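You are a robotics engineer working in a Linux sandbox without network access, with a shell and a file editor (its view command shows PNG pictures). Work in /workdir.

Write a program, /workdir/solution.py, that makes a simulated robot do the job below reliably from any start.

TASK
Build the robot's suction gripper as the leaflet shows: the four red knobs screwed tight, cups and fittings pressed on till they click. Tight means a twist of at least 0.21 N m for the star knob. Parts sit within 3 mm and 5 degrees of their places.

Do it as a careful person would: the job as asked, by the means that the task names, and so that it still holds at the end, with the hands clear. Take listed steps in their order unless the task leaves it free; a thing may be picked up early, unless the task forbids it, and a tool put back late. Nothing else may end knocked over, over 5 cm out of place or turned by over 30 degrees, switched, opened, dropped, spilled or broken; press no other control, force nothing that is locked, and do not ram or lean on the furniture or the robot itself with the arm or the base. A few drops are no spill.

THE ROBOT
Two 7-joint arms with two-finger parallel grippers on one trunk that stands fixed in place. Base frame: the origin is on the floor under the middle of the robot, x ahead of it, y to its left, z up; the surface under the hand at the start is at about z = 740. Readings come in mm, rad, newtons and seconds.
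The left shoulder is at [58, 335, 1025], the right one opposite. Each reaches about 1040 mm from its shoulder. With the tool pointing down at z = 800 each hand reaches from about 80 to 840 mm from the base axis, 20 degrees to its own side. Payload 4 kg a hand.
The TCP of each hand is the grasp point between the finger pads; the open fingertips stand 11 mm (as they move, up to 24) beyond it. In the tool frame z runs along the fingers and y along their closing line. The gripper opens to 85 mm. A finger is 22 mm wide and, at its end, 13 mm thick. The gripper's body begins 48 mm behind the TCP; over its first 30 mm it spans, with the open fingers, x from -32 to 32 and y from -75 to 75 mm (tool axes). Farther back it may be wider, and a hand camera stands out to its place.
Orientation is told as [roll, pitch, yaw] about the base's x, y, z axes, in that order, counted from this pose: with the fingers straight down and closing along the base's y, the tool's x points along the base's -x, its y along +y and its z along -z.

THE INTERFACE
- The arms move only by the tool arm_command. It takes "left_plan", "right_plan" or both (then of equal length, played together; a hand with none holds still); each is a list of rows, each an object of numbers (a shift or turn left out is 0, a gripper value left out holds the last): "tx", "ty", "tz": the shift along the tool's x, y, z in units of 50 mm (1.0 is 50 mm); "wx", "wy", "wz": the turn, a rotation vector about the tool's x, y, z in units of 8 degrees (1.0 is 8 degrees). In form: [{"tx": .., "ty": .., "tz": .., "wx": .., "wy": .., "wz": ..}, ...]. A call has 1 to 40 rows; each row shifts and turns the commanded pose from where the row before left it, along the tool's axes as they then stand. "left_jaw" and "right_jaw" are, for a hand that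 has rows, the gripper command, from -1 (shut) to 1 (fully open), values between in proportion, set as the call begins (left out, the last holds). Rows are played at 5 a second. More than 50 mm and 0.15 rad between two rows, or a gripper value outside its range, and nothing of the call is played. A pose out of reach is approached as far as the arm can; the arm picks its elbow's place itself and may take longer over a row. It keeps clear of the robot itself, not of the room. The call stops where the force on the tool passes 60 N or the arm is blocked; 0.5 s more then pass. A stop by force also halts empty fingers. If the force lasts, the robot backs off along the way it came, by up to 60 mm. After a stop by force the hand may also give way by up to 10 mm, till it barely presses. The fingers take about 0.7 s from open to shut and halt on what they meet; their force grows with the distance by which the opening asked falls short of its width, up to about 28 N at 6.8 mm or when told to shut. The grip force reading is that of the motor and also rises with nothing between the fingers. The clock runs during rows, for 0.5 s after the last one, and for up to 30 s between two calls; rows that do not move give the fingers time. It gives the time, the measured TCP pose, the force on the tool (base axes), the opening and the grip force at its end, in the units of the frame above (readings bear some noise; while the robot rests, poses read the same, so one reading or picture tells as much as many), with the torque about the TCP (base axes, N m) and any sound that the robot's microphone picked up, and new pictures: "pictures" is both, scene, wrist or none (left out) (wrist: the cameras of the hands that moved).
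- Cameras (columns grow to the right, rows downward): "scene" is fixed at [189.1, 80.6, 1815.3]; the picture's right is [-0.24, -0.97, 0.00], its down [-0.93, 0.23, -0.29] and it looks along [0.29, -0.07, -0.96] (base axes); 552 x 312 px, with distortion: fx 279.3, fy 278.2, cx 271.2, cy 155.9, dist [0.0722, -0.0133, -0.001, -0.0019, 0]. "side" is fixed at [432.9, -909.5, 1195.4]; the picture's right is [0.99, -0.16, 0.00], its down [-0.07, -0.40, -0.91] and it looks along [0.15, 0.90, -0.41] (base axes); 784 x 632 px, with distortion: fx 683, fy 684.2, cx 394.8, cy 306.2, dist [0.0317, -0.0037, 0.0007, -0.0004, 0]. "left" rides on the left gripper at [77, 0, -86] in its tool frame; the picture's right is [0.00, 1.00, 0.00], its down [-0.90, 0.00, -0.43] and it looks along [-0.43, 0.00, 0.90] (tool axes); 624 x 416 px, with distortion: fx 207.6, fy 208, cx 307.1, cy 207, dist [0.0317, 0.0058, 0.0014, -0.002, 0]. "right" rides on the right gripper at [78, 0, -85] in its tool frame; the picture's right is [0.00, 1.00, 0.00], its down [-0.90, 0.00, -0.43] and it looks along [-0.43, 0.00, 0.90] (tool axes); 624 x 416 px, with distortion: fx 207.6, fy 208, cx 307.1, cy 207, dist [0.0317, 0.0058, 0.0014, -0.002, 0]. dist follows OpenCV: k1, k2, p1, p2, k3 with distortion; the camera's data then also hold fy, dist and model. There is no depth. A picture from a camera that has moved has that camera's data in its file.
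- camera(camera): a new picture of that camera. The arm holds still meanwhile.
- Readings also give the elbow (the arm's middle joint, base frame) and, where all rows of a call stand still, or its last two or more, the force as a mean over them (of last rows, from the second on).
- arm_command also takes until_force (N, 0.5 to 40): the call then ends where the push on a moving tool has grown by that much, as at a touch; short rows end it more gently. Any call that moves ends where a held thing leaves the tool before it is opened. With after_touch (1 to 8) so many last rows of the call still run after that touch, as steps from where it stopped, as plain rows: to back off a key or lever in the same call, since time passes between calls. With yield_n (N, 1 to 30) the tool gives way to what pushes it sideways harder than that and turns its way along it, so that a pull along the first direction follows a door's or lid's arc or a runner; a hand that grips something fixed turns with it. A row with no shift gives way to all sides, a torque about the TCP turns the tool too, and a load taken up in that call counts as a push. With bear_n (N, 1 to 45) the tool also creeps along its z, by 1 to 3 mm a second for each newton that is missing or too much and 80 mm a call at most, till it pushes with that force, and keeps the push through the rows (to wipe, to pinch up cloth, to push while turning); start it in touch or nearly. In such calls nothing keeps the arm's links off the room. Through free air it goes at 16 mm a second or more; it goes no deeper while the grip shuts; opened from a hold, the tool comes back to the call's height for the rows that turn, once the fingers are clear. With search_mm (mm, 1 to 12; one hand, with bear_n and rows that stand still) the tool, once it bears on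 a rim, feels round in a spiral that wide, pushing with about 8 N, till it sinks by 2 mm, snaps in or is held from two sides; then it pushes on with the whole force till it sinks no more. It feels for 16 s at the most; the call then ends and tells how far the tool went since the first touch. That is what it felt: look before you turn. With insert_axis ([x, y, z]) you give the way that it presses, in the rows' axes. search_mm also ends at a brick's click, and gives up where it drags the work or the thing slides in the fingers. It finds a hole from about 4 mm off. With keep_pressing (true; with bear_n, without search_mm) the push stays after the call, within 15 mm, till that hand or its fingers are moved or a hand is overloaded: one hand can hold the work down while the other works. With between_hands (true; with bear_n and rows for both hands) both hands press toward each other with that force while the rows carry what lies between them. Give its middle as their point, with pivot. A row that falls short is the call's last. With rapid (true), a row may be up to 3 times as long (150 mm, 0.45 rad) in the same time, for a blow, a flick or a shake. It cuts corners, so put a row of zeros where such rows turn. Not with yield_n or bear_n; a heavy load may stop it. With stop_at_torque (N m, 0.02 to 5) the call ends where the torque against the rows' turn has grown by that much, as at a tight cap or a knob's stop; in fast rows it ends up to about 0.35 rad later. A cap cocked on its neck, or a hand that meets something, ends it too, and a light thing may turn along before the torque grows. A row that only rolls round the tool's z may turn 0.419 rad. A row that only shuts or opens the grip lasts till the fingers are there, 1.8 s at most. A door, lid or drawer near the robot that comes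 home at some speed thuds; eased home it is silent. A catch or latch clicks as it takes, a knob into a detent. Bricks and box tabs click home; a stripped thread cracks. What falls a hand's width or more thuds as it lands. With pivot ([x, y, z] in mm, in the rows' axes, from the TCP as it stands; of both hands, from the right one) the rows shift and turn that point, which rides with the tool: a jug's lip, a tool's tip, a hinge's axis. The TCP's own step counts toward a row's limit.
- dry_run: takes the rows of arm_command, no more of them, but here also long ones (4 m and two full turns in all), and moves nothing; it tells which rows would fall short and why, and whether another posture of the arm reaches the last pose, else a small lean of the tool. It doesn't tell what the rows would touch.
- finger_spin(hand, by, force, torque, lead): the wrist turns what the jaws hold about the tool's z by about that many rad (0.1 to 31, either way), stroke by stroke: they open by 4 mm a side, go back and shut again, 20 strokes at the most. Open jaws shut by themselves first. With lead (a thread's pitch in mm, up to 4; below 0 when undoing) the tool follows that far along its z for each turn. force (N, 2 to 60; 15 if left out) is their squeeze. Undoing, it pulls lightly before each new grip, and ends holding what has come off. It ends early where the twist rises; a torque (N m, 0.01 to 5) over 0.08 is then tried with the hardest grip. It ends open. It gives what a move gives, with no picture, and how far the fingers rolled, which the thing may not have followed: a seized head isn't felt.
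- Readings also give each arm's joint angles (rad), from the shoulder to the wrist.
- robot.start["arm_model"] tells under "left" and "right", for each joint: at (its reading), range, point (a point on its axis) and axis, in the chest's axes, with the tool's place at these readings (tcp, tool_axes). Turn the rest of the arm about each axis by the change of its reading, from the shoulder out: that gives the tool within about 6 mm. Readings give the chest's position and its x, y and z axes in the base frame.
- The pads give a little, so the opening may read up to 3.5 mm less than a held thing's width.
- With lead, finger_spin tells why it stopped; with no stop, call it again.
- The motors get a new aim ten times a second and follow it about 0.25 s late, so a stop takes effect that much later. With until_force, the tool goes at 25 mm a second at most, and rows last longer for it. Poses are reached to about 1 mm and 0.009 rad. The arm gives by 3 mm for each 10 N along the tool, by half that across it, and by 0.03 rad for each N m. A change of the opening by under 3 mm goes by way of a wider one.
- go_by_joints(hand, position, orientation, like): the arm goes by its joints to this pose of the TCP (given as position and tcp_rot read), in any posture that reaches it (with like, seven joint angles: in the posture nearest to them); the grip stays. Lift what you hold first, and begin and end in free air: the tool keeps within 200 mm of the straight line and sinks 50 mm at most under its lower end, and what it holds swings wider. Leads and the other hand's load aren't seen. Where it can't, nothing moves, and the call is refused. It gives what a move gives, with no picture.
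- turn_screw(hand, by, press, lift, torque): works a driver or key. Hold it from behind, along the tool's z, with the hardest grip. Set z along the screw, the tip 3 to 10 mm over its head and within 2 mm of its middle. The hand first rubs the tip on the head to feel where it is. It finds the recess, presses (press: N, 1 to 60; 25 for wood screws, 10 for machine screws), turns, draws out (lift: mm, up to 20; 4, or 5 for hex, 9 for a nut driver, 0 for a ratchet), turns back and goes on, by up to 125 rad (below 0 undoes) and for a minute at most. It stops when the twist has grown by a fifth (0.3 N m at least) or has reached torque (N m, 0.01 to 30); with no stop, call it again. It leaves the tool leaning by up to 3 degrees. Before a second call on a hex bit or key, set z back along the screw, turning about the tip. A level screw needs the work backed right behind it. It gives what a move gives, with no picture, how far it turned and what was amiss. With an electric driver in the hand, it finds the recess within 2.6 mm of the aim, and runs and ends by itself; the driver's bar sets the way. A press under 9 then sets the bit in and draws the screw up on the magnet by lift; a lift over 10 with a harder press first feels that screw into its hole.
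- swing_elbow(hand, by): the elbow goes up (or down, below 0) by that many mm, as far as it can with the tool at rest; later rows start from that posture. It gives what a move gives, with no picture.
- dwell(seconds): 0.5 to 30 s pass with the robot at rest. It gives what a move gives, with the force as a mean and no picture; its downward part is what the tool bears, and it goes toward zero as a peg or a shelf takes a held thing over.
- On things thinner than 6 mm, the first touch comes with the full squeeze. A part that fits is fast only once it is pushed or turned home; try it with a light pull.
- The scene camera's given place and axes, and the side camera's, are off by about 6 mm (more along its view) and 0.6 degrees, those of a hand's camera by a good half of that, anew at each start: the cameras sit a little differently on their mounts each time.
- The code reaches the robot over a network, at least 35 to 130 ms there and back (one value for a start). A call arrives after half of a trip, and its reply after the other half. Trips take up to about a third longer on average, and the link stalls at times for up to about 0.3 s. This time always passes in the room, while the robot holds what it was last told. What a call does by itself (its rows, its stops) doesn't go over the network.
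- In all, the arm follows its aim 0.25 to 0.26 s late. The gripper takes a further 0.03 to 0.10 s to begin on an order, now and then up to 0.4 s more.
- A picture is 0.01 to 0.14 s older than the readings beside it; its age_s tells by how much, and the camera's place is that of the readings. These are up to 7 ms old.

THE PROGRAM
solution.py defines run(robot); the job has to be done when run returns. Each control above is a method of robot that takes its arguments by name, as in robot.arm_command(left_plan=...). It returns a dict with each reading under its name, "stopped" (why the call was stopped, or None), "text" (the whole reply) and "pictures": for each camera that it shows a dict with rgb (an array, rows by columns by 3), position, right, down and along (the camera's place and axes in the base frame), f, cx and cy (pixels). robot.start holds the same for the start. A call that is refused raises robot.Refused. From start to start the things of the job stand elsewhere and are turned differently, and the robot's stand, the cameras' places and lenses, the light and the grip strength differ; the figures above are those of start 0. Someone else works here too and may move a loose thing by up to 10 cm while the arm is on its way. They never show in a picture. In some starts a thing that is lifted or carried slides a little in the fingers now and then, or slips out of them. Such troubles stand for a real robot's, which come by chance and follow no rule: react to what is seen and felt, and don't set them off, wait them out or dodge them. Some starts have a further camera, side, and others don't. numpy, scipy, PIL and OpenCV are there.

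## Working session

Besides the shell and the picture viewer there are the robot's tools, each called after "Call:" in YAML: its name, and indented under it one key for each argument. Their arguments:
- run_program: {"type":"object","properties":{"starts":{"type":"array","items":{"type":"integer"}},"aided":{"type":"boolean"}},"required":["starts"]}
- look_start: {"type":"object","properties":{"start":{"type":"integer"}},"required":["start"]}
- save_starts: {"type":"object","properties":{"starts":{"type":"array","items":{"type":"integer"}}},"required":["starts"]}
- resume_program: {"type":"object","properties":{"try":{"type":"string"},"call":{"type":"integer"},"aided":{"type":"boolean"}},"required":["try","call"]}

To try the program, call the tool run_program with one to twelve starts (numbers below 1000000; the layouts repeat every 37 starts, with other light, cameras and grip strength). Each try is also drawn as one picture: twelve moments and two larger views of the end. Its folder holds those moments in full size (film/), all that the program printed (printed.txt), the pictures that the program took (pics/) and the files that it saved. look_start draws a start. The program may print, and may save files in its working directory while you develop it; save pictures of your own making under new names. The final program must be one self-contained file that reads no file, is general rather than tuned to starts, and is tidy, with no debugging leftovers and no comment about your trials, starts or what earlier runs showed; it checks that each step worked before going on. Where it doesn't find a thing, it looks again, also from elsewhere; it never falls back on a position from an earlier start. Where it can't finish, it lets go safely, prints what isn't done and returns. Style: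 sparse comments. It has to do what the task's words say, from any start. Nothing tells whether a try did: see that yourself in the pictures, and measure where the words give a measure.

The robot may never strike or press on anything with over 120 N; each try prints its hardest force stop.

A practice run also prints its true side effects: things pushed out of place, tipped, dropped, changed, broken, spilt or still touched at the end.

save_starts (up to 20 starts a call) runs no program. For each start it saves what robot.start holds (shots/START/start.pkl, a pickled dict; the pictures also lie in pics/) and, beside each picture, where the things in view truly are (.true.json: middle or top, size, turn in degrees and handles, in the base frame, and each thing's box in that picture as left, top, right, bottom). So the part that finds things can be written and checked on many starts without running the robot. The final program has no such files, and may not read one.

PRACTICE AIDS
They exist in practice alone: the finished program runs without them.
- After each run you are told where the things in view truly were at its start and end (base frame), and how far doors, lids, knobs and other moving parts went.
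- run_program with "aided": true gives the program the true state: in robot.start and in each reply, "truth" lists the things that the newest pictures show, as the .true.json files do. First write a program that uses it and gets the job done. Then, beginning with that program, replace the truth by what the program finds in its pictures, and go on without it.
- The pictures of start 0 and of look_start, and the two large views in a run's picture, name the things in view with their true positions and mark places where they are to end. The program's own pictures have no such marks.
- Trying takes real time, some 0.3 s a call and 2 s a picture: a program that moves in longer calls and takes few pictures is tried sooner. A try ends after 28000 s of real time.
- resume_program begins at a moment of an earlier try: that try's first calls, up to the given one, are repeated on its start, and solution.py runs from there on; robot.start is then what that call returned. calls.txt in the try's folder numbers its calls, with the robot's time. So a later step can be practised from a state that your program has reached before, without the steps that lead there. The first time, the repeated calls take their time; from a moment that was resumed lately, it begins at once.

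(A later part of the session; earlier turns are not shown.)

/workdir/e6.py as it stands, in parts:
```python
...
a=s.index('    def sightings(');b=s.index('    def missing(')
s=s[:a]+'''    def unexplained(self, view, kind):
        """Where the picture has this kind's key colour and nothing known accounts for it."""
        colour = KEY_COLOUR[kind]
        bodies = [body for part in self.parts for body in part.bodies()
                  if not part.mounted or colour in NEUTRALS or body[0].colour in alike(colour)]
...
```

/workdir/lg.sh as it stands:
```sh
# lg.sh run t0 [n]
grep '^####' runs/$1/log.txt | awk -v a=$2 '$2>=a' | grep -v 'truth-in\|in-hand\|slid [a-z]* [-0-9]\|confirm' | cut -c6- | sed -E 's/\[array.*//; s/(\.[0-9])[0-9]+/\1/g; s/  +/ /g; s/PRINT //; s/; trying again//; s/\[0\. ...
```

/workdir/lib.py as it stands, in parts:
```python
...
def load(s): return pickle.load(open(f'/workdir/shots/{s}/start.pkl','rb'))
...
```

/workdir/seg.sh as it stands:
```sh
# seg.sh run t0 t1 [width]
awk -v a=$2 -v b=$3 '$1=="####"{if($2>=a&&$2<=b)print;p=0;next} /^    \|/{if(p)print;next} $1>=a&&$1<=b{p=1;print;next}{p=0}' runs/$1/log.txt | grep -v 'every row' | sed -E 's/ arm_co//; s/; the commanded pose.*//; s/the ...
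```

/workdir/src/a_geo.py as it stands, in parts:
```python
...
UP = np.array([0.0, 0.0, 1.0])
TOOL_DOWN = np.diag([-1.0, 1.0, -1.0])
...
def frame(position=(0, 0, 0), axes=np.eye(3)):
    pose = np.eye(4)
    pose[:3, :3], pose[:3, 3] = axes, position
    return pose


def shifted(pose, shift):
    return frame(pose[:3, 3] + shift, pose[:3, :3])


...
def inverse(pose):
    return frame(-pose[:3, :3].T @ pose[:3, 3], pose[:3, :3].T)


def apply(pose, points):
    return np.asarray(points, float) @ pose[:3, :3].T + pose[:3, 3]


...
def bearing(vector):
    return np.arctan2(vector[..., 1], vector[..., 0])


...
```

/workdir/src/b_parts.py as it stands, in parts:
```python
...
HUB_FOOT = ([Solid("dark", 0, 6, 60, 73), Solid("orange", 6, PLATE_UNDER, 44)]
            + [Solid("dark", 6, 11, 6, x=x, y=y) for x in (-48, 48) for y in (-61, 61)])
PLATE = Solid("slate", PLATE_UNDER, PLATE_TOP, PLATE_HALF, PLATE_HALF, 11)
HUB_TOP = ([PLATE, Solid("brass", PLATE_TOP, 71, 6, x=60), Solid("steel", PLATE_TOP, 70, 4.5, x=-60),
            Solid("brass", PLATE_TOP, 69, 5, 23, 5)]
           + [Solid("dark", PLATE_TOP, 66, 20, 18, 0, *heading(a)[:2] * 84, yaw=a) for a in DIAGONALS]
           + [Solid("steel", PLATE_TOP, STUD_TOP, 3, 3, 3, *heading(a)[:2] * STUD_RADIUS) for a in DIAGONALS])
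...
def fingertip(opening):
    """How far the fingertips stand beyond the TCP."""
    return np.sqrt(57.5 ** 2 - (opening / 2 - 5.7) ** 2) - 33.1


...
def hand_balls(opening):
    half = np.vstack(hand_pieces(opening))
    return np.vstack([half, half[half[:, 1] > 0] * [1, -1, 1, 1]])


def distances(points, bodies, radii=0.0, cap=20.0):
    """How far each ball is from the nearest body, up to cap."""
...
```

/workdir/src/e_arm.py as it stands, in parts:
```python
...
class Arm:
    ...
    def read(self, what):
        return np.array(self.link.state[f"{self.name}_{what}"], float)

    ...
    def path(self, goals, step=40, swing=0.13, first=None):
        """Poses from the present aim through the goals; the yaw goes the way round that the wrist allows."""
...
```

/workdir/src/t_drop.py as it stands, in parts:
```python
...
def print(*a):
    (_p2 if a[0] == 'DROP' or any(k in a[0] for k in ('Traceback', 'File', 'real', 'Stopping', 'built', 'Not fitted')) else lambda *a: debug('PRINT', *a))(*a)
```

```bash
cd /workdir; cat src/d_see.py
```

```text
# ---------------------------------------------------------------- recognising parts

NEUTRALS = ("grey", "pale", "white", "dark", "glossy", "steel")
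WARM = ("brass", "yellow", "orange")


def alike(colour):
    """The colours that can be mistaken for this one."""
    if colour in ("white", "pale"):
        return ("grey", "white", "glossy", "steel")
    if colour in NEUTRALS:
        return NEUTRALS + ("slate",) * (colour != "grey")
    return WARM if colour in WARM else (colour,)


def ramp(value, middle, half):
    return np.clip((value - middle) / (2 * half) + 0.5, 0, 1)


def colour_maps(rgb, tint):
    """How much each pixel looks like each colour of the parts, judged against the table's own colour."""
    image = cv2.GaussianBlur(rgb.astype(np.float32), (0, 0), 0.6) + 4
    warm = np.log(image[..., 0] / image[..., 1]) - tint[0]
    cool = np.log(image[..., 2] / image[..., 1]) - tint[1]
    strength, hue = np.hypot(warm, cool), np.degrees(np.arctan2(-cool, warm))
    value = image.mean(2)
    table = ((strength < 0.055) & (value > 35)).astype(np.float32)
    level = np.median(value[table > 0]) if table.any() else 150.0
    value /= (cv2.GaussianBlur(value * table, (0, 0), 14) + level * 0.03) / (cv2.GaussianBlur(table, (0, 0), 14) + 0.03)

    def vivid(middle, spread, least):
        return ramp(strength, least, 0.12) * ramp(spread - abs((hue - middle + 180) % 360 - 180), 0, 4) * ramp(value, 0.16, 0.05)

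    plain = 1 - ramp(strength, 0.28, 0.06)
    neutral = ramp(cool - warm, 0.085, 0.04) * plain
    glossy = np.maximum(neutral, 1 - ramp(value, 0.3, 0.08))
    unlettered = cv2.morphologyEx(vivid(168, 25, 0.29), cv2.MORPH_CLOSE, disc(4))
    return {"red": vivid(-3, 20, 0.29), "orange": vivid(37, 19, 0.36), "yellow": vivid(82, 14, 0.45),
            "brass": vivid(68, 22, 0.2), "green": unlettered, "blue": vivid(-125, 22, 0.34),
            "grey": neutral * ramp(value, 0.25, 0.06), "pale": neutral * ramp(value, 0.72, 0.08),
            "white": plain * np.maximum(ramp(cool - warm, 0.055, 0.03) * ramp(value, 0.62, 0.1), ramp(value, 1.2, 0.08)),
            "glossy": glossy, "dark": glossy * (1 - ramp(value, 0.62, 0.12)),
            "shade": 1 - ramp(value, 0.16, 0.05), "plain": plain}


def table_tint(views, hub):
    spots = apply(hub, [[(x, y, 0) for x in range(-180, 150, 8) for y in range(-500, 500, 8)]])
    colours = np.vstack([view.sample(view.rgb, spots)[0] for view in views]) + 4.0
    tints = np.log(colours[:, ::2] / colours[:, 1:2])[colours.mean(1) > 70]
    blueness = tints[:, 1] - tints[:, 0]
    return np.median(tints[abs(blueness - np.percentile(blueness, 25)) < 0.04], 0)


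def fill_hull(image, pixels, value=1):
    hull = cv2.convexHull(np.round(pixels * 16).astype(np.int32))
    cv2.fillConvexPoly(image, hull, value, shift=4)


def disc(radius):
    return cv2.getStructuringElement(cv2.MORPH_ELLIPSE, (2 * radius + 1,) * 2)


def grow(mask, pixels):
    return cv2.dilate(mask, disc(pixels))


def silhouette(view, bodies):
    mask = np.zeros(view.rgb.shape[:2], np.uint8)
    for solid, place in bodies:
        fill_outline(view, mask, apply(place, solid.corners))
    return mask


def fill_outline(view, mask, points):
    if np.ptp(points, axis=0).max() > 100 and len(points) <= 40:
        corners = points[::max(len(points) // 8, 1)]
        points = np.vstack([points] + [np.linspace(a, b, 40) for a, b in itertools.combinations(corners, 2)])
    local = apply(inverse(view.pose), points)
    points = points[length(local[:, :2]) < 2.6 * local[:, 2]]
    if len(points) > 2:
        fill_hull(mask, view.project(points))


def hand_silhouette(view):
    mask = np.zeros(view.rgb.shape[:2], np.uint8)
    star = np.vstack([np.eye(3), -np.eye(3)])
    for piece, mirror in itertools.product(hand_pieces(view.opening)[:5], (1, -1)):
        points = (piece[:, None, :3] + piece[:, None, 3:] * star * 1.2).reshape(-1, 3) * [1, mirror, 1]
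        fill_outline(view, mask, apply(view.tool, points))
    return grow(mask, 3)


class Window:
    """The patch of a picture round a part, in which poses of that part are scored."""

    def __init__(self, view, kind, pose, unknown, margin=14):
        self.view, self.kind, self.camera, self.margin = view, kind, view.pose, margin
        self.raised = Part(kind, pose).level > TABLE
        self.colours = sorted({solid.colour for solid in SHAPES[kind]} - {"steel"})
        self.corners = np.vstack([solid.corners for solid in SHAPES[kind]])
        self.cuts = np.cumsum([len(solid.corners) for solid in SHAPES[kind]])[:-1]
        pixels = view.project(apply(pose, self.corners))
        self.grain = length(apply(pose, MIDDLES[kind]) - self.camera[:3, 3]) / view.focal[0]
        self.origin = np.clip(pixels.min(0) - margin / self.grain - 3, -60, 900)
        size = np.clip(pixels.max(0) + margin / self.grain + 3 - self.origin, 8, 500)
        self.zoom = min(5.0, 190 / np.sqrt(size.prod()))
        warp = np.column_stack([np.eye(2) / self.zoom, self.origin])
        size = tuple(int(n) for n in size * self.zoom)

        def cut(image):
            return cv2.warpAffine(image.astype(np.float32), warp, size, flags=cv2.INTER_LINEAR | cv2.WARP_INVERSE_MAP)

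        self.known = np.array([cut(unknown(colour) == 0) for colour in self.colours])
        self.likeness = np.array([cut(view.maps[colour]) for colour in self.colours]) * self.known
        self.known[[colour not in NEUTRALS for colour in self.colours]] *= 1 - cut(view.maps["shade"])
        self.gain = 2 * self.likeness - self.known

    def paint(self, pose):
        labels = np.zeros(self.known.shape[1:], np.uint8)
        pixels = (self.view.project(apply(pose, self.corners), self.camera) - self.origin) * self.zoom
        eye = apply(inverse(pose), self.camera[:3, 3])[2]
        pieces = sorted(zip(SHAPES[self.kind], np.split(pixels, self.cuts)), key=lambda p: -abs(p[0].pose[2, 3] - eye))
        for solid, points in pieces:
            if solid.colour == "grey" and (self.raised or abs(pose[2, 0]) > 0.9):  # only the upper face stands out
                fill_hull(labels, points, 99)
                points = points[np.argsort(solid.corners @ pose[2, :3])[4:]]
            fill_hull(labels, points, 99 if solid.colour == "steel" else self.colours.index(solid.colour) + 1)
        return labels

    def score(self, pose):
        labels = self.paint(pose)
        return sum(gain[labels == k + 1].sum() for k, gain in enumerate(self.gain)) / self.zoom ** 2

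    def judge(self, pose):
        """How well the pose fits (0 to 1), what share of the part is in sight, and on how many pixels."""
        labels = self.paint(pose)
        painted = (labels > 0).astype(np.uint8)
        band = grow(painted, int(max(5 / self.grain, 3) * self.zoom)) > grow(painted, int(self.zoom))
        hits = sum(like[labels == k + 1].sum() for k, like in enumerate(self.likeness))
        seen = sum(known[labels == k + 1].sum() for k, known in enumerate(self.known))
        main = self.colours.index("grey" if self.kind == "boom" else KEY_COLOUR[self.kind])
        whole = ((labels > 0) & (labels < 99)).sum()
        return hits / (seen + self.likeness[main][band].sum() + 1), seen / (whole + 1), seen / self.zoom ** 2


def slid(part, before, hidden, after):
    """Whether a part that stood at its pose in the first picture has moved in the fingers by the second."""
    outline = silhouette(before, part.bodies())
    rows, columns = np.nonzero(cv2.erode(outline, np.ones((3, 5), np.uint8)) > hidden)
    if len(rows) < 100:
        return False
    if part.kind in ("knob", "cup"):  # too plain to be matched: only their far rim tells
        rim = np.roll(outline, -7, 0) > np.roll(outline, 7, 0)
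        rim &= abs(np.arange(rim.shape[1]) - columns.mean()) < 1.3 * columns.std()
        change = (after.maps[KEY_COLOUR[part.kind]] - before.maps[KEY_COLOUR[part.kind]])[rim].astype(float)
        debug("slid", part.kind, change.mean() * 14)
        return abs(change.mean()) * 14 > 2 and hidden[rim].mean() < 0.1
    first, second = (cv2.GaussianBlur(np.log(view.rgb + 12.0), (0, 0), 0.8) for view in (before, after))
    first = first[rows, columns]
    y, x = (rows - rows.mean()) / 30, (columns - columns.mean()) / 30
    shading = np.stack([y ** i * x ** j for i in range(4) for j in range(3 - i // 2)], 1)

    def misfit(shift):
        moved = np.stack([map_coordinates(second[..., k], (rows + shift, columns), order=1, mode="nearest") for k in range(3)], 1)
        terms = np.hstack([moved, shading])
        return np.sqrt(np.mean((terms @ np.linalg.lstsq(terms, first, rcond=None)[0] - first) ** 2))

    shifts = np.arange(-12, 12.1, 0.5)
    misfits = np.array([misfit(shift) for shift in shifts])
    debug("slid", part.kind, len(rows), shifts[misfits.argmin()], np.round(misfits[[24, misfits.argmin(), 20, 28, 12, 36]] * 100, 1))
    return abs(shifts[misfits.argmin()]) > (1.2 if misfit(0) > 1.15 * misfits.min() else 3)


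def nudged(kind, pose, motion):
    """The pose after a shift and a turn about the part's middle (six numbers, base axes)."""
    middle, spin = apply(pose, MIDDLES[kind]), turn(motion[3:])
    return frame(middle + motion[:3] + spin @ (pose[:3, 3] - middle), spin @ pose[:3, :3])


def table_motions(kind, pose):
    arm = {"boom": 35, "ejector": 20}.get(kind, 10)
    turns = int(kind not in ROUND or abs(pose[2, 2]) < 0.97)
    rolls = int(kind == "knob" and abs(pose[2, 2]) < 0.97)
    return np.array([[1, 0, 0, 0, 0, 0], [0, 1, 0, 0, 0, 0]] + [[0, 0, 0, 0, 0, 1 / arm]] * turns
                    + [[0, 0, 0, *pose[:3, 2] / arm]] * rolls)


def refine(windows, pose, motions, step=4.0, finest=0.1):
    kind = windows[0].kind

    def cost(x):
        if abs(x).max() > windows[0].margin:
            return 1e9
        return -sum(window.score(nudged(kind, pose, x @ motions)) for window in windows)

    x = np.zeros(len(motions))
    for size in (step, step / 3):
        simplex = np.vstack([x, x + np.eye(len(x)) * size])
        fit = minimize(cost, x, method="Nelder-Mead",
                       options=dict(initial_simplex=simplex, xatol=finest, fatol=1e10, maxfev=60 * len(x)))
        x = fit.x
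    return -fit.fun, nudged(kind, pose, x @ motions)


def best_rests(windows, spot, spills, level, tries=2):
    """For each way to lie, the best score and pose of a part that is seen near a spot; the best of all first."""
    kind = windows[0].kind
    found = []
    for spill in spills:
        lying = Rotation.from_euler("xy", spill, degrees=True).as_matrix()
        plain = kind in ROUND and abs(lying[2, 2]) > 0.97
        span = np.pi / 3 if kind == "knob" and abs(lying[2, 2]) > 0.97 else 2 * np.pi
        yaws = [0] if plain else np.arange(0, span, np.pi / 12 if kind in ("boom", "knob") else np.pi / 8)
        poses = [resting(kind, turn_z(yaw) @ lying, *spot[:2], level) for yaw in yaws]
        best = np.argmax([sum(window.score(pose) for window in windows) for pose in poses])
        starts = (poses[best:] + poses[:best])[::max(len(poses) // tries, 4)]
        found.append(max((refine(windows, pose, table_motions(kind, pose), finest=0.3) for pose in starts), key=SCORE))
    return sorted(found, key=SCORE, reverse=True)


def find_leaflet(hub, views):
    """Finds the leaflet by its foot: a long straight edge on the table that all the views agree on."""
    xs, ys = np.arange(100, 460, 2.0), np.arange(-560, 561, 2.0)
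    grid = apply(hub, np.stack(np.broadcast_arrays(xs[:, None], ys, 0.0), -1))
    edges = seen = 0.0
    for view in views:
        clear = cv2.erode(view.sample(1.0 - hand_silhouette(view), grid), np.ones((5, 5))) > 0.99
        light = cv2.blur(view.sample(np.log(view.rgb.mean(2) + 8), grid), (7, 1))
        edges, seen = edges + np.minimum(abs(cv2.Sobel(light, -1, 0, 1)), 0.5) * clear, seen + clear
    edges = np.minimum(cv2.blur(edges / (seen + 0.3), (1, 3)), 0.25)
    x, y = np.mgrid[-130:131:2, -260:261:2]
    found = []
    for yaw in np.radians(np.arange(-25, 25.1, 0.75)):
        a, b = x * np.cos(yaw) + y * np.sin(yaw), abs(y * np.cos(yaw) - x * np.sin(yaw))
        line = (abs(a) < 4) & (b < LEAFLET_HALF + 30)
        weights = line * np.sign(LEAFLET_HALF - b) - 0.2 * ((abs(a + 22) < 10) & (b < LEAFLET_HALF))
        score = cv2.filter2D(edges, -1, weights / line.sum(), borderType=cv2.BORDER_CONSTANT)
        score[xs < 140] = -9
        i, j = np.unravel_index(score.argmax(), score.shape)
        found.append((score[i, j], xs[i], ys[j], yaw))
    _, x, y, yaw = max(found)
    return hub @ frame((x, y, 0), turn_z(yaw))


class World:
    """What is known of the table: the hub, the leaflet and the parts."""

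    def __init__(self, hub, views):
        self.hub, self.leaflet = hub, find_leaflet(hub, views)
        self.tints = {arm: table_tint([view for view in views if view.arm is arm], hub) for arm in {view.arm for view in views}}
        self.parts, self.trails, self.failures = [], {}, {}

    def local(self, point):
        return apply(inverse(self.hub), point)

    def leaflet_bodies(self):
        leaning = self.leaflet @ frame(axes=turn([0, 0.5, 0]))
        return [(LEAFLET_BOARD, leaning), (LEAFLET_STAND, leaning), (LEAFLET_FOOT, self.leaflet)]

    def bodies(self, *without):
        return ([(solid, self.hub) for solid in HUB_TOP + HUB_FOOT] + self.leaflet_bodies()
                + [body for part in self.parts if part not in without for body in part.bodies()])

    def loose(self, kind=None):
        return [part for part in self.parts if not part.mounted and kind in (None, part.kind)]

    def on_table(self, point, margin=0.0):
        x, y, _ = self.local(point).T
        free = (x > TABLE_NEAR + margin) & (x < TABLE_FAR - margin) & (abs(y) < TABLE_SIDE - margin)
        x, y, _ = apply(inverse(self.leaflet), point).T
        return free & ((x < -margin) | (abs(y) > LEAFLET_HALF + 6 + margin))

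    def prepare(self, view):
        view.maps = {colour: image.astype(np.float16) for colour, image in colour_maps(view.rgb, self.tints[view.arm]).items()}
        view.hand = hand_silhouette(view)
        top = np.zeros_like(view.hand)
        fill_outline(view, top, apply(self.hub, [(x, y, 0) for x in (TABLE_NEAR + 4, TABLE_FAR)
                                                 for y in (4 - TABLE_SIDE, TABLE_SIDE - 4)]))
        view.leaflet, view.plate = silhouette(view, self.leaflet_bodies()), silhouette(view, [(PLATE, self.hub)])
        view.backdrop = grow(1 - top, 2) | view.leaflet
        value, shown = view.rgb.mean(2), view.plate > view.hand
        if shown.any():  # on the plate, light grey is what is brighter than its surroundings and wider than lettering
            scale = np.clip(view.focal[0] / length(self.local(view.pose[:3, 3]) - UP * PLATE_TOP), 0.6, 1.8)
            around = cv2.medianBlur(np.where(shown, value, np.median(value[shown])).astype(np.uint8), 2 * int(50 * scale) + 1)
            bright = cv2.morphologyEx(ramp((value + 4) / (around + 4.0), 1.27, 0.08) * shown, cv2.MORPH_OPEN, disc(int(3.5 * scale)))
            for colour in ("grey", "pale", "white"):
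                view.maps[colour][shown] = (bright * view.maps["plain"])[shown]
        return view

    def lookalikes(self, view, colour):
        """Where the hub shows a colour that can be mistaken for this one."""
        foot, top = (silhouette(view, [(solid, self.hub) for solid in solids if solid.colour in alike(colour)])
                     for solids in (HUB_FOOT, HUB_TOP))
        return (foot > view.plate) | top

    def masks(self, view, spot, without=None):
        """For each colour, the pixels that say nothing about a part at this spot."""
        eye, above = view.pose[:3, 3], spot[2] > PLATE_LEVEL
        front, behind = [(solid, self.hub) for solid in HUB_TOP if not above], []
        for part in self.parts:
            if part is not without and (length(part.middle - spot) < 220):
                nearer = part.mounted or length(part.middle - eye) < length(spot - eye)
                (front if nearer and not above else behind).extend(part.bodies())
        hidden = view.hand | grow(silhouette(view, front), 2)

        def unknown(colour):
            mask = silhouette(view, [body for body in behind if body[0].colour in alike(colour)]) | self.lookalikes(view, colour)
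            return hidden | grow(mask, 2) | (view.backdrop if colour in NEUTRALS else 0)

        return unknown

    def window(self, view, part, margin=14):
        return Window(view, part.kind, part.pose, self.masks(view, part.middle, part), margin)

    def unexplained(self, view, kind):
        """Where the picture has this kind's key colour and nothing known accounts for it."""
        colour = KEY_COLOUR[kind]
        bodies = [body for part in self.parts for body in part.bodies()
                  if not part.mounted or colour in NEUTRALS or body[0].colour in alike(colour)]
        known = grow(silhouette(view, bodies) | self.lookalikes(view, colour) | view.leaflet, 2)
        taken = view.hand | known | (view.backdrop if colour in NEUTRALS else 0)
        return cv2.morphologyEx(((view.maps[colour] > 0.5) & (taken == 0)).astype(np.uint8), cv2.MORPH_CLOSE, np.ones((3, 3)))

    def sightings(self, view, kind, patches):
        """The spots that a picture's patches may show, with their levels; other pictures tell of ones high on the hub."""
        height, eye = MIDDLES[kind][2] * (1.7 if kind == "sensor" else 1.2), view.pose[:3, 3]
        perches = PLATE_LEVEL + np.arange(10, 55, 4.0)
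        _, _, stats, centres = cv2.connectedComponentsWithStats(patches[view])
        for pixels, centre in sorted(zip(stats[1:, 4], map(tuple, centres[1:])), reverse=True)[:12]:
            levels = [PLATE_LEVEL if abs(self.local(view.onto(centre, PLATE_LEVEL))[:2]).max() < PLATE_HALF - 4 else TABLE]
            ray = np.array([view.onto(centre, level + height) for level in perches])
            votes = (length(self.local(ray)[:, :2]) < 175) * sum(
                other.sample(mask, ray[None])[0] for other, mask in patches.items() if length(other.pose[:3, 3] - eye) > 90)
            if votes.any() and any(part.mounted for part in self.parts):
                levels.append(perches[votes == votes.max()].mean())
            for level in levels:
                spot = view.onto(centre, level + height)
                area = pixels * (length(spot - eye) / view.focal[0]) ** 2
                if pixels >= 10 and area > (500 if kind == "boom" else 70) and self.on_table(spot):
                    yield spot, level

    def missing(self):
        return [kind for kind, count in COUNTS.items() if sum(part.kind == kind for part in self.parts) < count]

    def weigh(self, view, part):
        """Fits the part to a picture and keeps the best pose so far; returns the evidence that it is there."""
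        if not view.shows(part.middle):
            return 0.0
        window = self.window(view, part)
        before, share, pixels = window.judge(part.pose)
        if pixels < 20 or share < 0.15:
            return 0.0
        _, pose = refine([window], part.pose, table_motions(part.kind, part.pose), step=2.5, finest=0.2)
        if part.kind in OBLONG:
            pose = max(pose, nudged(part.kind, pose, np.append(0 * UP, np.pi * UP)), key=window.score)
        match, fitted_share, _ = window.judge(pose)
        if match > 0.55 and fitted_share > share / 2:
            share, sureness = fitted_share, match ** 2 * min(fitted_share, 0.9) ** 2 / window.grain
            if sureness > part.sureness or (before < 0.7 * match and sureness > 0.2):
                part.pose, part.sureness = pose, sureness
        elif fitted_share <= share / 2:
            match = before
        return (match - 0.45) * share ** 2 / window.grain

    def discover(self, fresh, views, spills=False):
        """Adds missing parts that show in the fresh pictures and that all the pictures agree on."""
        for kind in sorted(self.missing(), key=list(KEY_COLOUR).index):
            found, patches = [], {view: self.unexplained(view, kind) for view in views}
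            for view in fresh:
                for spot, level in self.sightings(view, kind, patches):
                    if any(length(part.middle - spot) < (45 if kind == "boom" else 16) for _, part in found):
                        continue
                    guess = resting(kind, np.eye(3), *spot[:2], level)
                    window = Window(view, kind, guess, self.masks(view, spot), 62 if kind == "boom" else 30)
                    part = Part(kind, best_rests([window], spot, [(0, 0)] + SPILLS[kind] * spills, level)[0][1])
                    if self.weigh(view, part) > 0 and part.sureness:
                        nearest = sorted(views, key=lambda v: length(v.pose[:3, 3] - spot) + 1e3 * (not v.shows(spot)))
                        found.append((sum(self.weigh(other, part) for other in nearest[:6]), part))
            for evidence, part in sorted(found, key=SCORE, reverse=True):
                others = [body for other in self.loose() for body in other.bodies()]
                if evidence > 0.01 and kind in self.missing() and distances([part.middle], others)[0] > 4:
                    self.parts.append(part)
                    part.examined, part.failures = not spills and part.sureness > 0.1, self.failures.pop(kind, 0)
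                    if len(fresh) == 1: debug("PRINT found", part.kind, self.local(part.middle), "%.2f" % evidence)

    def revise(self, view):
        """Corrects the loose parts near the camera and forgets those that are no longer there."""
        for part in self.loose():
            if length(part.middle - view.pose[:3, 3]) < 330 and self.weigh(view, part) < -0.06:
                self.forget(part)

    def forget(self, part, *carried_to):
        """Gives a part up as lost, and notes the way along which to look for it."""
        self.parts.remove(part)
        debug("PRINT forget", part.kind, self.local(part.middle))
        self.failures[part.kind] = part.failures + 1
        self.trails[part.kind] = np.linspace(part.middle, (part.middle, *carried_to)[-1], 12)

    def confirm(self, view, part):
        """Fits a part afresh from close by, in case it was moved or mistaken."""
        if part.upright:
            wide = self.window(view, part, 62 if part.kind == "boom" else 30)
            score, part.pose = best_rests([wide], part.middle, [(0, 0)], part.level)[0]
            if part.kind not in OBLONG and part.failures % 2 == 0:
                part.examined = best_rests([wide], part.middle, SPILLS[part.kind], part.level)[0][0] < 1.02 * score
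        part.sureness = 0
        self.weigh(view, part)
        match, share, _ = self.window(view, part).judge(part.pose)
        debug("confirm", part.kind, "%.2f %.2f" % (match, share))
        if share > 0.3 and match < 0.5:
            self.forget(part)

    def settle(self, part, views):
        """Finds from several pictures how a part lies: flat in one of its usual ways, or propped on something."""
        windows = [self.window(view, part, 40 if part.kind == "boom" else 24) for view in views]
        standing = best_rests(windows, part.middle, [(0, 0)], part.level)[0]
        spilt = best_rests(windows, part.middle, SPILLS[part.kind], part.level, tries=6)
        doubt = 0.04 + 0.3 * (1 - max(window.judge(standing[1])[1] for window in windows))
        score, pose = spilt[0] if spilt[0][0] > standing[0] + doubt * abs(standing[0]) else standing
        propped = [refine(windows, start, np.diag([1, 1, 1, 0.05, 0.05, 0.05])) for _, start in [standing] + spilt[:3]]
        needed = score + ((0.16 if part.level == TABLE else 0.04) + doubt) * abs(score)
        debug("settle", part.kind, score, spilt[0][0], max(propped, key=SCORE)[0], pose[2, :3], max(propped, key=SCORE)[1][2, :3], [np.round(w.judge(pose), 2) for w in windows])
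        ground = min(part.level, PLATE_LEVEL) - 4
        propped = [item for item in propped if apply(item[1], SKINS[part.kind])[:, 2].min() > ground]
        part.pose = max([(needed, pose)] + propped, key=SCORE)[1]
        part.sureness, part.examined = 0.4, True
        if max(match * (share > 0.15) for match, share, _ in (window.judge(part.pose) for window in windows)) < 0.5:
            self.forget(part)
```

```bash
cd /workdir; sh lg.sh 026_start153 0 14; sh seg.sh 026_start153 125 175 150 | head -50
```

```text
148 found cup [79.5 -77.9 15.] 0.0
161 settle cup 2343.8 2328.6 2368.6 [0. 0. 1.] [-0.3 0.9 0.0] 
161 > ejector [-47.3 -150.4 20.5] blocked 0
171 pick ejector right cost 2.4 lean 0 
181 ejector was not gripped
192 settle ejector 4574.5 2097.2 4730.4 [0. 0. 1.] [-0.0 0.0 1.] 
192 > ejector [-49.5 -148.9 20.5] blocked 0
196 pick ejector right cost 2.4 lean 0 
206 ejector was not gripped
220 settle ejector 5691.1 2691.3 5948.9 [0. 0. 1.] [0.0 0.0 1.] 
220 > ejector [-49.1 -148.1 20.5] blocked 0
233 pick ejector left cost 3.9 lean 0 
255 touch [0.8 0.7 7.7] [-1.3 1.2 0.6]
258 press [0.0 1.6 -0.3] ['heard: snap']
137.6 l n28 {} p[564.2,119.0,858.4] r[-0.358,-0.496,-1.696] F[0.1,0.4,0.0] Tz0.02 w85.2 v16
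138.6 l n2 {'pictures': 'wrist'} p[564.1,118.9,859.0] r[-0.354,-0.498,-1.7] F[-1.0,0.1,-0.4] Tz0.0 w85.2 v16
147.3 l n35 {} p[237.8,-58.1,834.3] r[-0.393,-0.483,1.885] F[0.1,0.0,0.1] Tz0.01 w85.2 v17
148.3 l n2 {'pictures': 'wrist'} p[237.8,-58.0,834.8] r[-0.391,-0.482,1.885] F[-0.1,-0.1,-0.3] Tz-0.04 w85.2 v17
#### 148 PRINT found cup [ 79.57 -77.95  15.  ] 0.02
152.7 l n12 {} p[510.4,-129.7,791.2] r[-0.014,-0.11,2.139] F[0.2,0.2,0.4] Tz-0.01 w85.2 v18
153.6 l n2 {'pictures': 'wrist'} p[510.3,-129.8,791.7] r[-0.014,-0.108,2.138] F[0.5,0.1,-0.8] Tz0.03 w85.2 v18
159.7 l n23 {} p[582.3,-65.7,844.9] r[-0.335,-0.44,-1.716] F[-0.2,0.2,0.0] Tz-0.05 w85.2 v19
160.7 l n2 {'pictures': 'wrist'} p[581.9,-66.0,845.1] r[-0.335,-0.442,-1.717] F[0.0,-0.6,-1.0] Tz-0.01 w85.2 v19
#### 161 settle cup 2343.893256886175 2328.6881991751206 2368.674456599526 [0. 0. 1.] [-0.38  0.92  0.08] [array([   0.95,   0.84,1694.33]),array([  0
#### 161 step ejector ejector [ -47.35 -150.44   20.5 ] blocked 0
167.6 l n20 {} p[377.1,638.5,1091.9] r[0.003,-0.002,2.751] F[1.1,0.1,0.4] Tz0.02 w85.2 v20
171.3 r n14 {} p[365.0,-150.9,838.9] r[-0.002,0.002,2.953] F[-0.1,-0.4,-0.2] Tz-0.01 w85.4 v20
#### 171 pick ejector right cost 2.4 lean 0 [0. 0. 0.]
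172.4 r n1 {'right_jaw': -0.11} p[365.1,-151.2,839.0] r[-0.002,0.002,2.953] F[0.9,-0.4,-0.9] Tz-0.02 w37.7 v20
173.5 r n2 {'pictures': 'wrist'} p[365.1,-151.2,839.0] r[-0.002,0.002,2.953] F[-0.3,-0.2,-0.5] Tz-0.02 w37.7 v20
#### 174 confirm ejector 0.93 1.00
174.7 r n1 {} p[360.4,-148.8,825.4] r[-0.002,0.002,2.953] F[0.8,0.6,-0.6] Tz0.0 w37.9 v21
```

```bash
cd /workdir; sh seg.sh 026_start153 174.5 182 150 | head -20; sh seg.sh 026_start153 198 206 150 | head; python - <<'EOF'
import pickle
v=pickle.load(open('runs/026_start153/v020.pkl','rb'))
from PIL import Image
Image.fromarray(v['pic']['rgb']).resize((1248,832)).save('v/a.png')
for t in v['truth']: print(t['name'], t['centre'])
EOF
```

```text
174.7 r n1 {} p[360.4,-148.8,825.4] r[-0.002,0.002,2.953] F[0.8,0.6,-0.6] Tz0.0 w37.9 v21
177.1 r n5 {'until_force': 6} p[360.0,-148.3,787.1] r[-0.006,0.002,2.953] F[0.2,-1.3,1.2] Tz0.0 w37.9 v21
    | stopped in row 5 : TOUCH
177.9 r n1 {'right_jaw': -0.11} p[360.1,-148.3,787.3] r[-0.004,0.002,2.953] F[-0.7,-0.2,0.1] Tz0.04 w37.5 v21
180.7 r n6 {'until_force': 6} p[359.9,-146.9,842.7] r[-0.004,0.004,2.953] F[0.3,-0.5,0.2] Tz0.04 w38.1 v21
#### 181 PRINT the ejector was not gripped
198.8 r n2 {'pictures': 'wrist'} p[373.6,-152.4,839.5] r[-0.002,0.003,2.953] F[0.3,0.0,-0.2] Tz0.02 w37.8 v23
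#### 199 confirm ejector 0.92 1.00
200.1 r n1 {} p[372.9,-149.1,825.3] r[0.004,-0.006,2.96] F[0.6,0.8,-0.1] Tz0.02 w37.8 v24
202.6 r n5 {'until_force': 6} p[374.9,-149.4,787.0] r[0.002,-0.004,2.962] F[-0.3,-0.5,0.6] Tz0.0 w37.8 v24
    | stopped in row 5 : TOUCH
203.4 r n1 {'right_jaw': -0.11} p[374.9,-149.4,787.1] r[0.002,-0.004,2.96] F[0.8,-0.6,1.0] Tz-0.02 w37.8 v24
#### 206 PRINT the ejector was not gripped
gripper boom [274.0, 313.0, 755.0]
gripper boom [390.0, 331.0, 755.0]
gripper boom [416.0, 191.0, 755.0]
gripper boom [647.0, 257.0, 755.0]
star knob [264.0, 46.0, 750.0]
bellows cup [521.0, -170.0, 755.0]
star knob [301.0, 134.0, 750.0]
bellows cup [269.0, -236.0, 755.0]
star knob [310.0, -67.0, 750.0]
bellows cup [533.0, 9.0, 755.0]
star knob [533.0, 75.0, 750.0]
bellows cup [486.0, -79.0, 755.0]
vacuum filter [372.0, -349.0, 761.0]
vacuum ejector [362.0, -148.0, 760.0]
exhaust silencer [247.0, -83.0, 759.0]
panel sensor [554.0, -393.0, 763.0]
```

View /workdir/v/a.png

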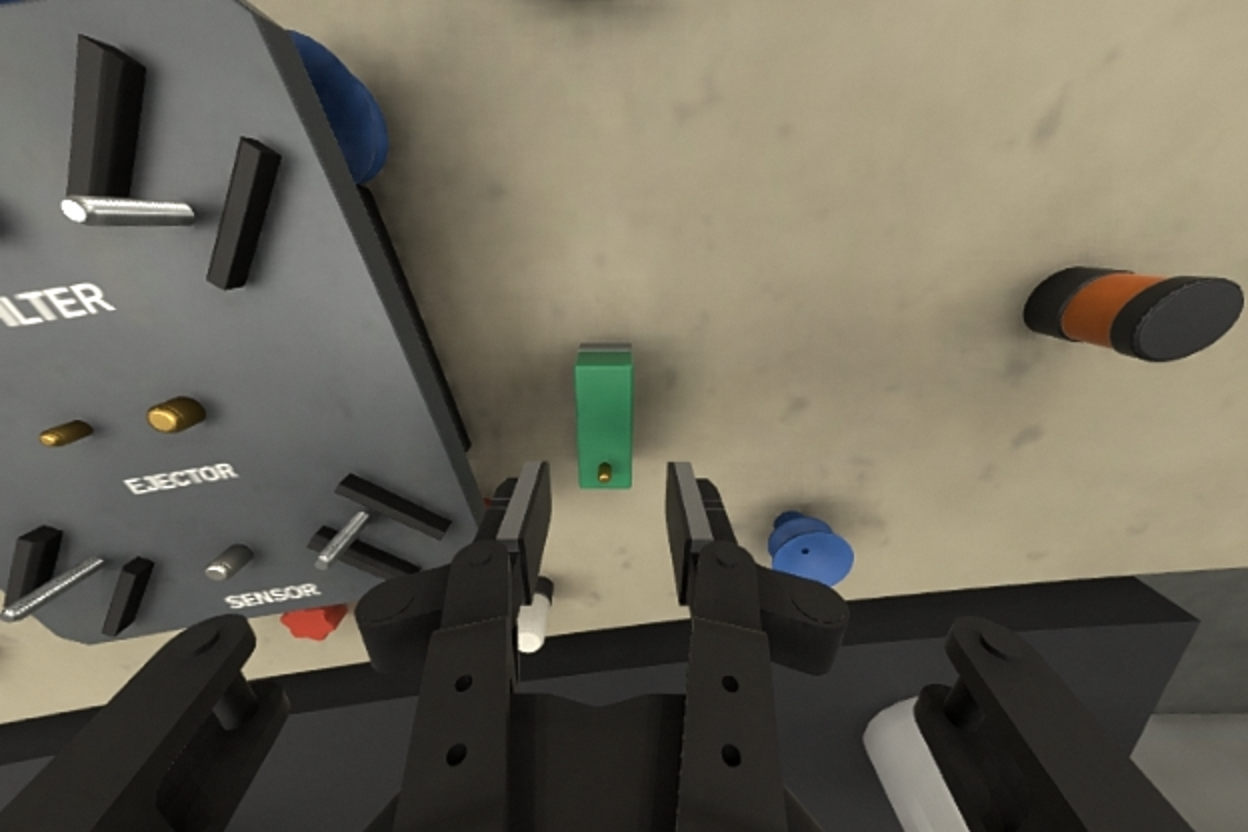

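```bash
cd /workdir; cat > q40.py <<'EOF'
import pickle, numpy as np, importlib.util
src=''.join(open(f'src/{n}.py').read() for n in ('a_geo','b_parts'))
exec(src)
hub=pickle.load(open('runs/026_start153/hub.pkl','rb')); print(hub[:3,3], np.degrees(bearing(hub[:3,0])))
for p,r in (([360.0,-148.3,787.1],[-0.006,0.002,2.953]),([374.9,-149.4,787.0],[0.002,-0.004,2.962])):
    T=frame(p,Rotation.from_euler('xyz',r).as_matrix()@TOOL_DOWN)
    for dz in (0,-6,-12):
        b=hand_balls(38); pts=apply(shifted(T,UP*dz),b[:,:3])
        d=distances(pts,[(s,hub) for s in HUB_TOP+HUB_FOOT],b[:,3])
        i=d.argmin(); print(dz,d[i].round(1),b[i].round(1), apply(inverse(hub),pts[i]).round(0))
EOF
python q40.py; grep -h "not gripped" runs/02[345]*/printed.txt | sort | uniq -c
```

```text
[4.10052701e+02 4.36202763e-02 7.40000000e+02] 0.17323793575408805
0 5.6 [-11.7 -46.3 -12.4   0. ] [ -53. -101.   60.]
-6 3.2 [-12.4 -48.7 -17.3   0. ] [-53. -98.  59.]
-12 0.7 [-13.  -51.  -22.2   0. ] [-54. -96.  58.]
0 6.0 [-12.4 -48.7 -17.3   0. ] [-39. -99.  64.]
-6 3.6 [-13.  -51.  -22.2   0. ] [-39. -97.  63.]
-12 1.7 [-13.  -51.  -22.2   0. ] [-39. -97.  57.]
      1 the knob was not gripped; trying again.
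      3 the silencer was not gripped; trying again.
```

```bash
cd /workdir; cat > q41.py <<'EOF'
import pickle, numpy as np, glob, re, os
src=''.join(open(f'src/{n}.py').read() for n in ('a_geo','b_parts'))
exec(src)
np.set_printoptions(suppress=True, precision=1)
out=[]
for run in sorted(glob.glob('runs/0[12]*')):
    if not os.path.exists(run+'/hub.pkl') or not os.path.exists(run+'/log.txt'): continue
    hub=pickle.load(open(run+'/hub.pkl','rb'))
    L=open(run+'/log.txt').read().split('\n')
    for k,l in enumerate(L):
        m=re.match(r"([\d.]+) arm_co . n\d+ \{'until_force': 6\} p(\[.*?\]) r(\[.*?\]) F(\[.*?\]) Tz\S+ w([\d.]+)",l)
        if not m: continue
        p,r,w=eval(m[2]),eval(m[3]),float(m[5])
        if p[2]>830: continue
        T=frame(p,Rotation.from_euler('xyz',r).as_matrix()@TOOL_DOWN)
        b=hand_balls(w); pts=apply(T,b[:,:3])
        d=distances(pts,[(PLATE,hub)],b[:,3]); i=d.argmin()
        if d[i]<8: out.append((round(d[i],1), 'STOP' if 'stopped' in L[k+1] else 'free', run[5:], m[1], w, (abs(b[i,1])-w/2).round(1), (fingertip(w)-b[i,2]).round(1), apply(inverse(hub),pts[i]).round(0)))
for o in sorted(out,key=lambda o:o[0])[:45]: print(*o)
EOF
python q41.py
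```

```text
-0.1 free 020_start4 187.6 37.1 7.5 44.5 [100.  12.  63.]
-0.1 free 020_start4 426.9 37.2 5.9 51.5 [101. -19.  62.]
0.1 free 020_start4 295.2 36.7 5.9 51.5 [101.  69.  59.]
0.1 free 025_start150 393.4 21.8 26.0 49.0 [-97.  96.  59.]
0.6 free 019_start2 171.7 36.9 5.9 51.5 [-102.   49.   60.]
0.8 free 020_start21 329.4 49.5 7.5 44.5 [ 96. -32.  67.]
0.8 free 025_start152 783.6 22.0 27.3 35.2 [ 1. 96. 56.]
1.7 free 017_start24 120.2 35.9 51.0 64.1 [-2. 96. 69.]
1.7 free 018_start24 122.5 36.0 51.0 64.1 [-1. 96. 69.]
1.7 free 020_start22 336.8 21.9 7.5 44.5 [101.  84.  65.]
1.7 free 023_start107 1338.0 53.1 7.5 44.5 [-103.    2.   59.]
1.9 free 020_start21 407.2 49.3 44.4 62.2 [   1. -104.   60.]
2.4 free 024_start113 550.0 36.3 32.1 45.0 [-76.  97.  56.]
2.6 free 019_start2 145.8 37.2 7.5 44.5 [ 94. 101.  54.]
2.6 free 025_start154 356.1 36.1 51.0 64.1 [-103.   10.   66.]
2.7 free 019_start17 519.9 49.1 7.5 44.5 [98.  3. 68.]
2.7 free 020_start21 218.8 37.1 5.9 51.5 [ 68. 104.  59.]
2.8 free 017_start24 236.8 36.2 32.1 45.0 [-31.  98.  56.]
2.9 free 017_start24 195.1 36.5 32.0 45.0 [-31.  98.  56.]
3.0 free 023_start132 284.4 22.0 0.0 28.0 [91. 96. 49.]
3.1 free 021_start44 164.1 36.5 5.9 51.5 [104.   3.  63.]
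3.1 free 024_start113 611.9 36.6 32.0 45.0 [-70.  98.  57.]
3.3 free 020_start21 278.1 22.2 0.0 24.0 [90. 97. 48.]
3.3 free 024_start140 278.1 28.0 7.5 44.5 [-104.  -51.   63.]
3.4 free 020_start16 362.3 22.2 26.0 49.0 [ 98. -97.  66.]
3.4 free 025_start156 1161.2 30.3 32.1 45.0 [ 29. -98.  62.]
3.5 free 017_start24 156.3 35.8 32.1 45.0 [-30.  98.  56.]
3.5 free 017_start24 310.4 36.4 50.8 64.0 [ 0. 98. 70.]
3.5 free 020_start16 405.6 49.2 7.5 44.5 [104.  17.  61.]
3.5 free 023_start101 306.0 36.5 32.0 45.0 [-99. -45.  54.]
3.7 free 018_start20 1347.0 36.6 32.0 45.0 [99. 41. 56.]
3.7 free 023_start118 320.8 21.9 7.0 0.0 [-95.  70.  64.]
3.8 free 020_start22 427.0 37.4 7.5 44.5 [105. -66.  53.]
3.8 free 022_start83 522.9 27.7 55.2 64.8 [92. 16. 71.]
3.9 free 019_start11 163.8 37.2 7.5 44.5 [-105.  -41.   60.]
3.9 free 021_start38 140.5 36.7 4.3 58.5 [-105.   41.   62.]
3.9 free 025_start154 243.9 49.2 7.0 24.0 [-77. -98.  46.]
3.9 free 025_start155 180.8 37.4 5.9 51.5 [104.   2.  63.]
4.0 free 024_start118 1321.6 41.6 7.5 44.5 [-105.   -1.   54.]
4.1 free 017_start24 390.8 36.6 50.7 64.0 [-1. 99. 70.]
4.1 free 025_start150 1035.8 41.6 32.0 45.0 [-99.  23.  53.]
4.2 free 023_start132 426.7 48.8 17.7 15.8 [-99. -20.  47.]
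4.2 free 024_start118 168.1 37.1 5.9 51.5 [104.   1.  64.]
4.2 free 026_start153 240.0 37.4 32.0 45.0 [-35. -99.  57.]
4.3 free 017_start24 273.4 35.6 32.0 45.0 [-30.  99.  57.]
```

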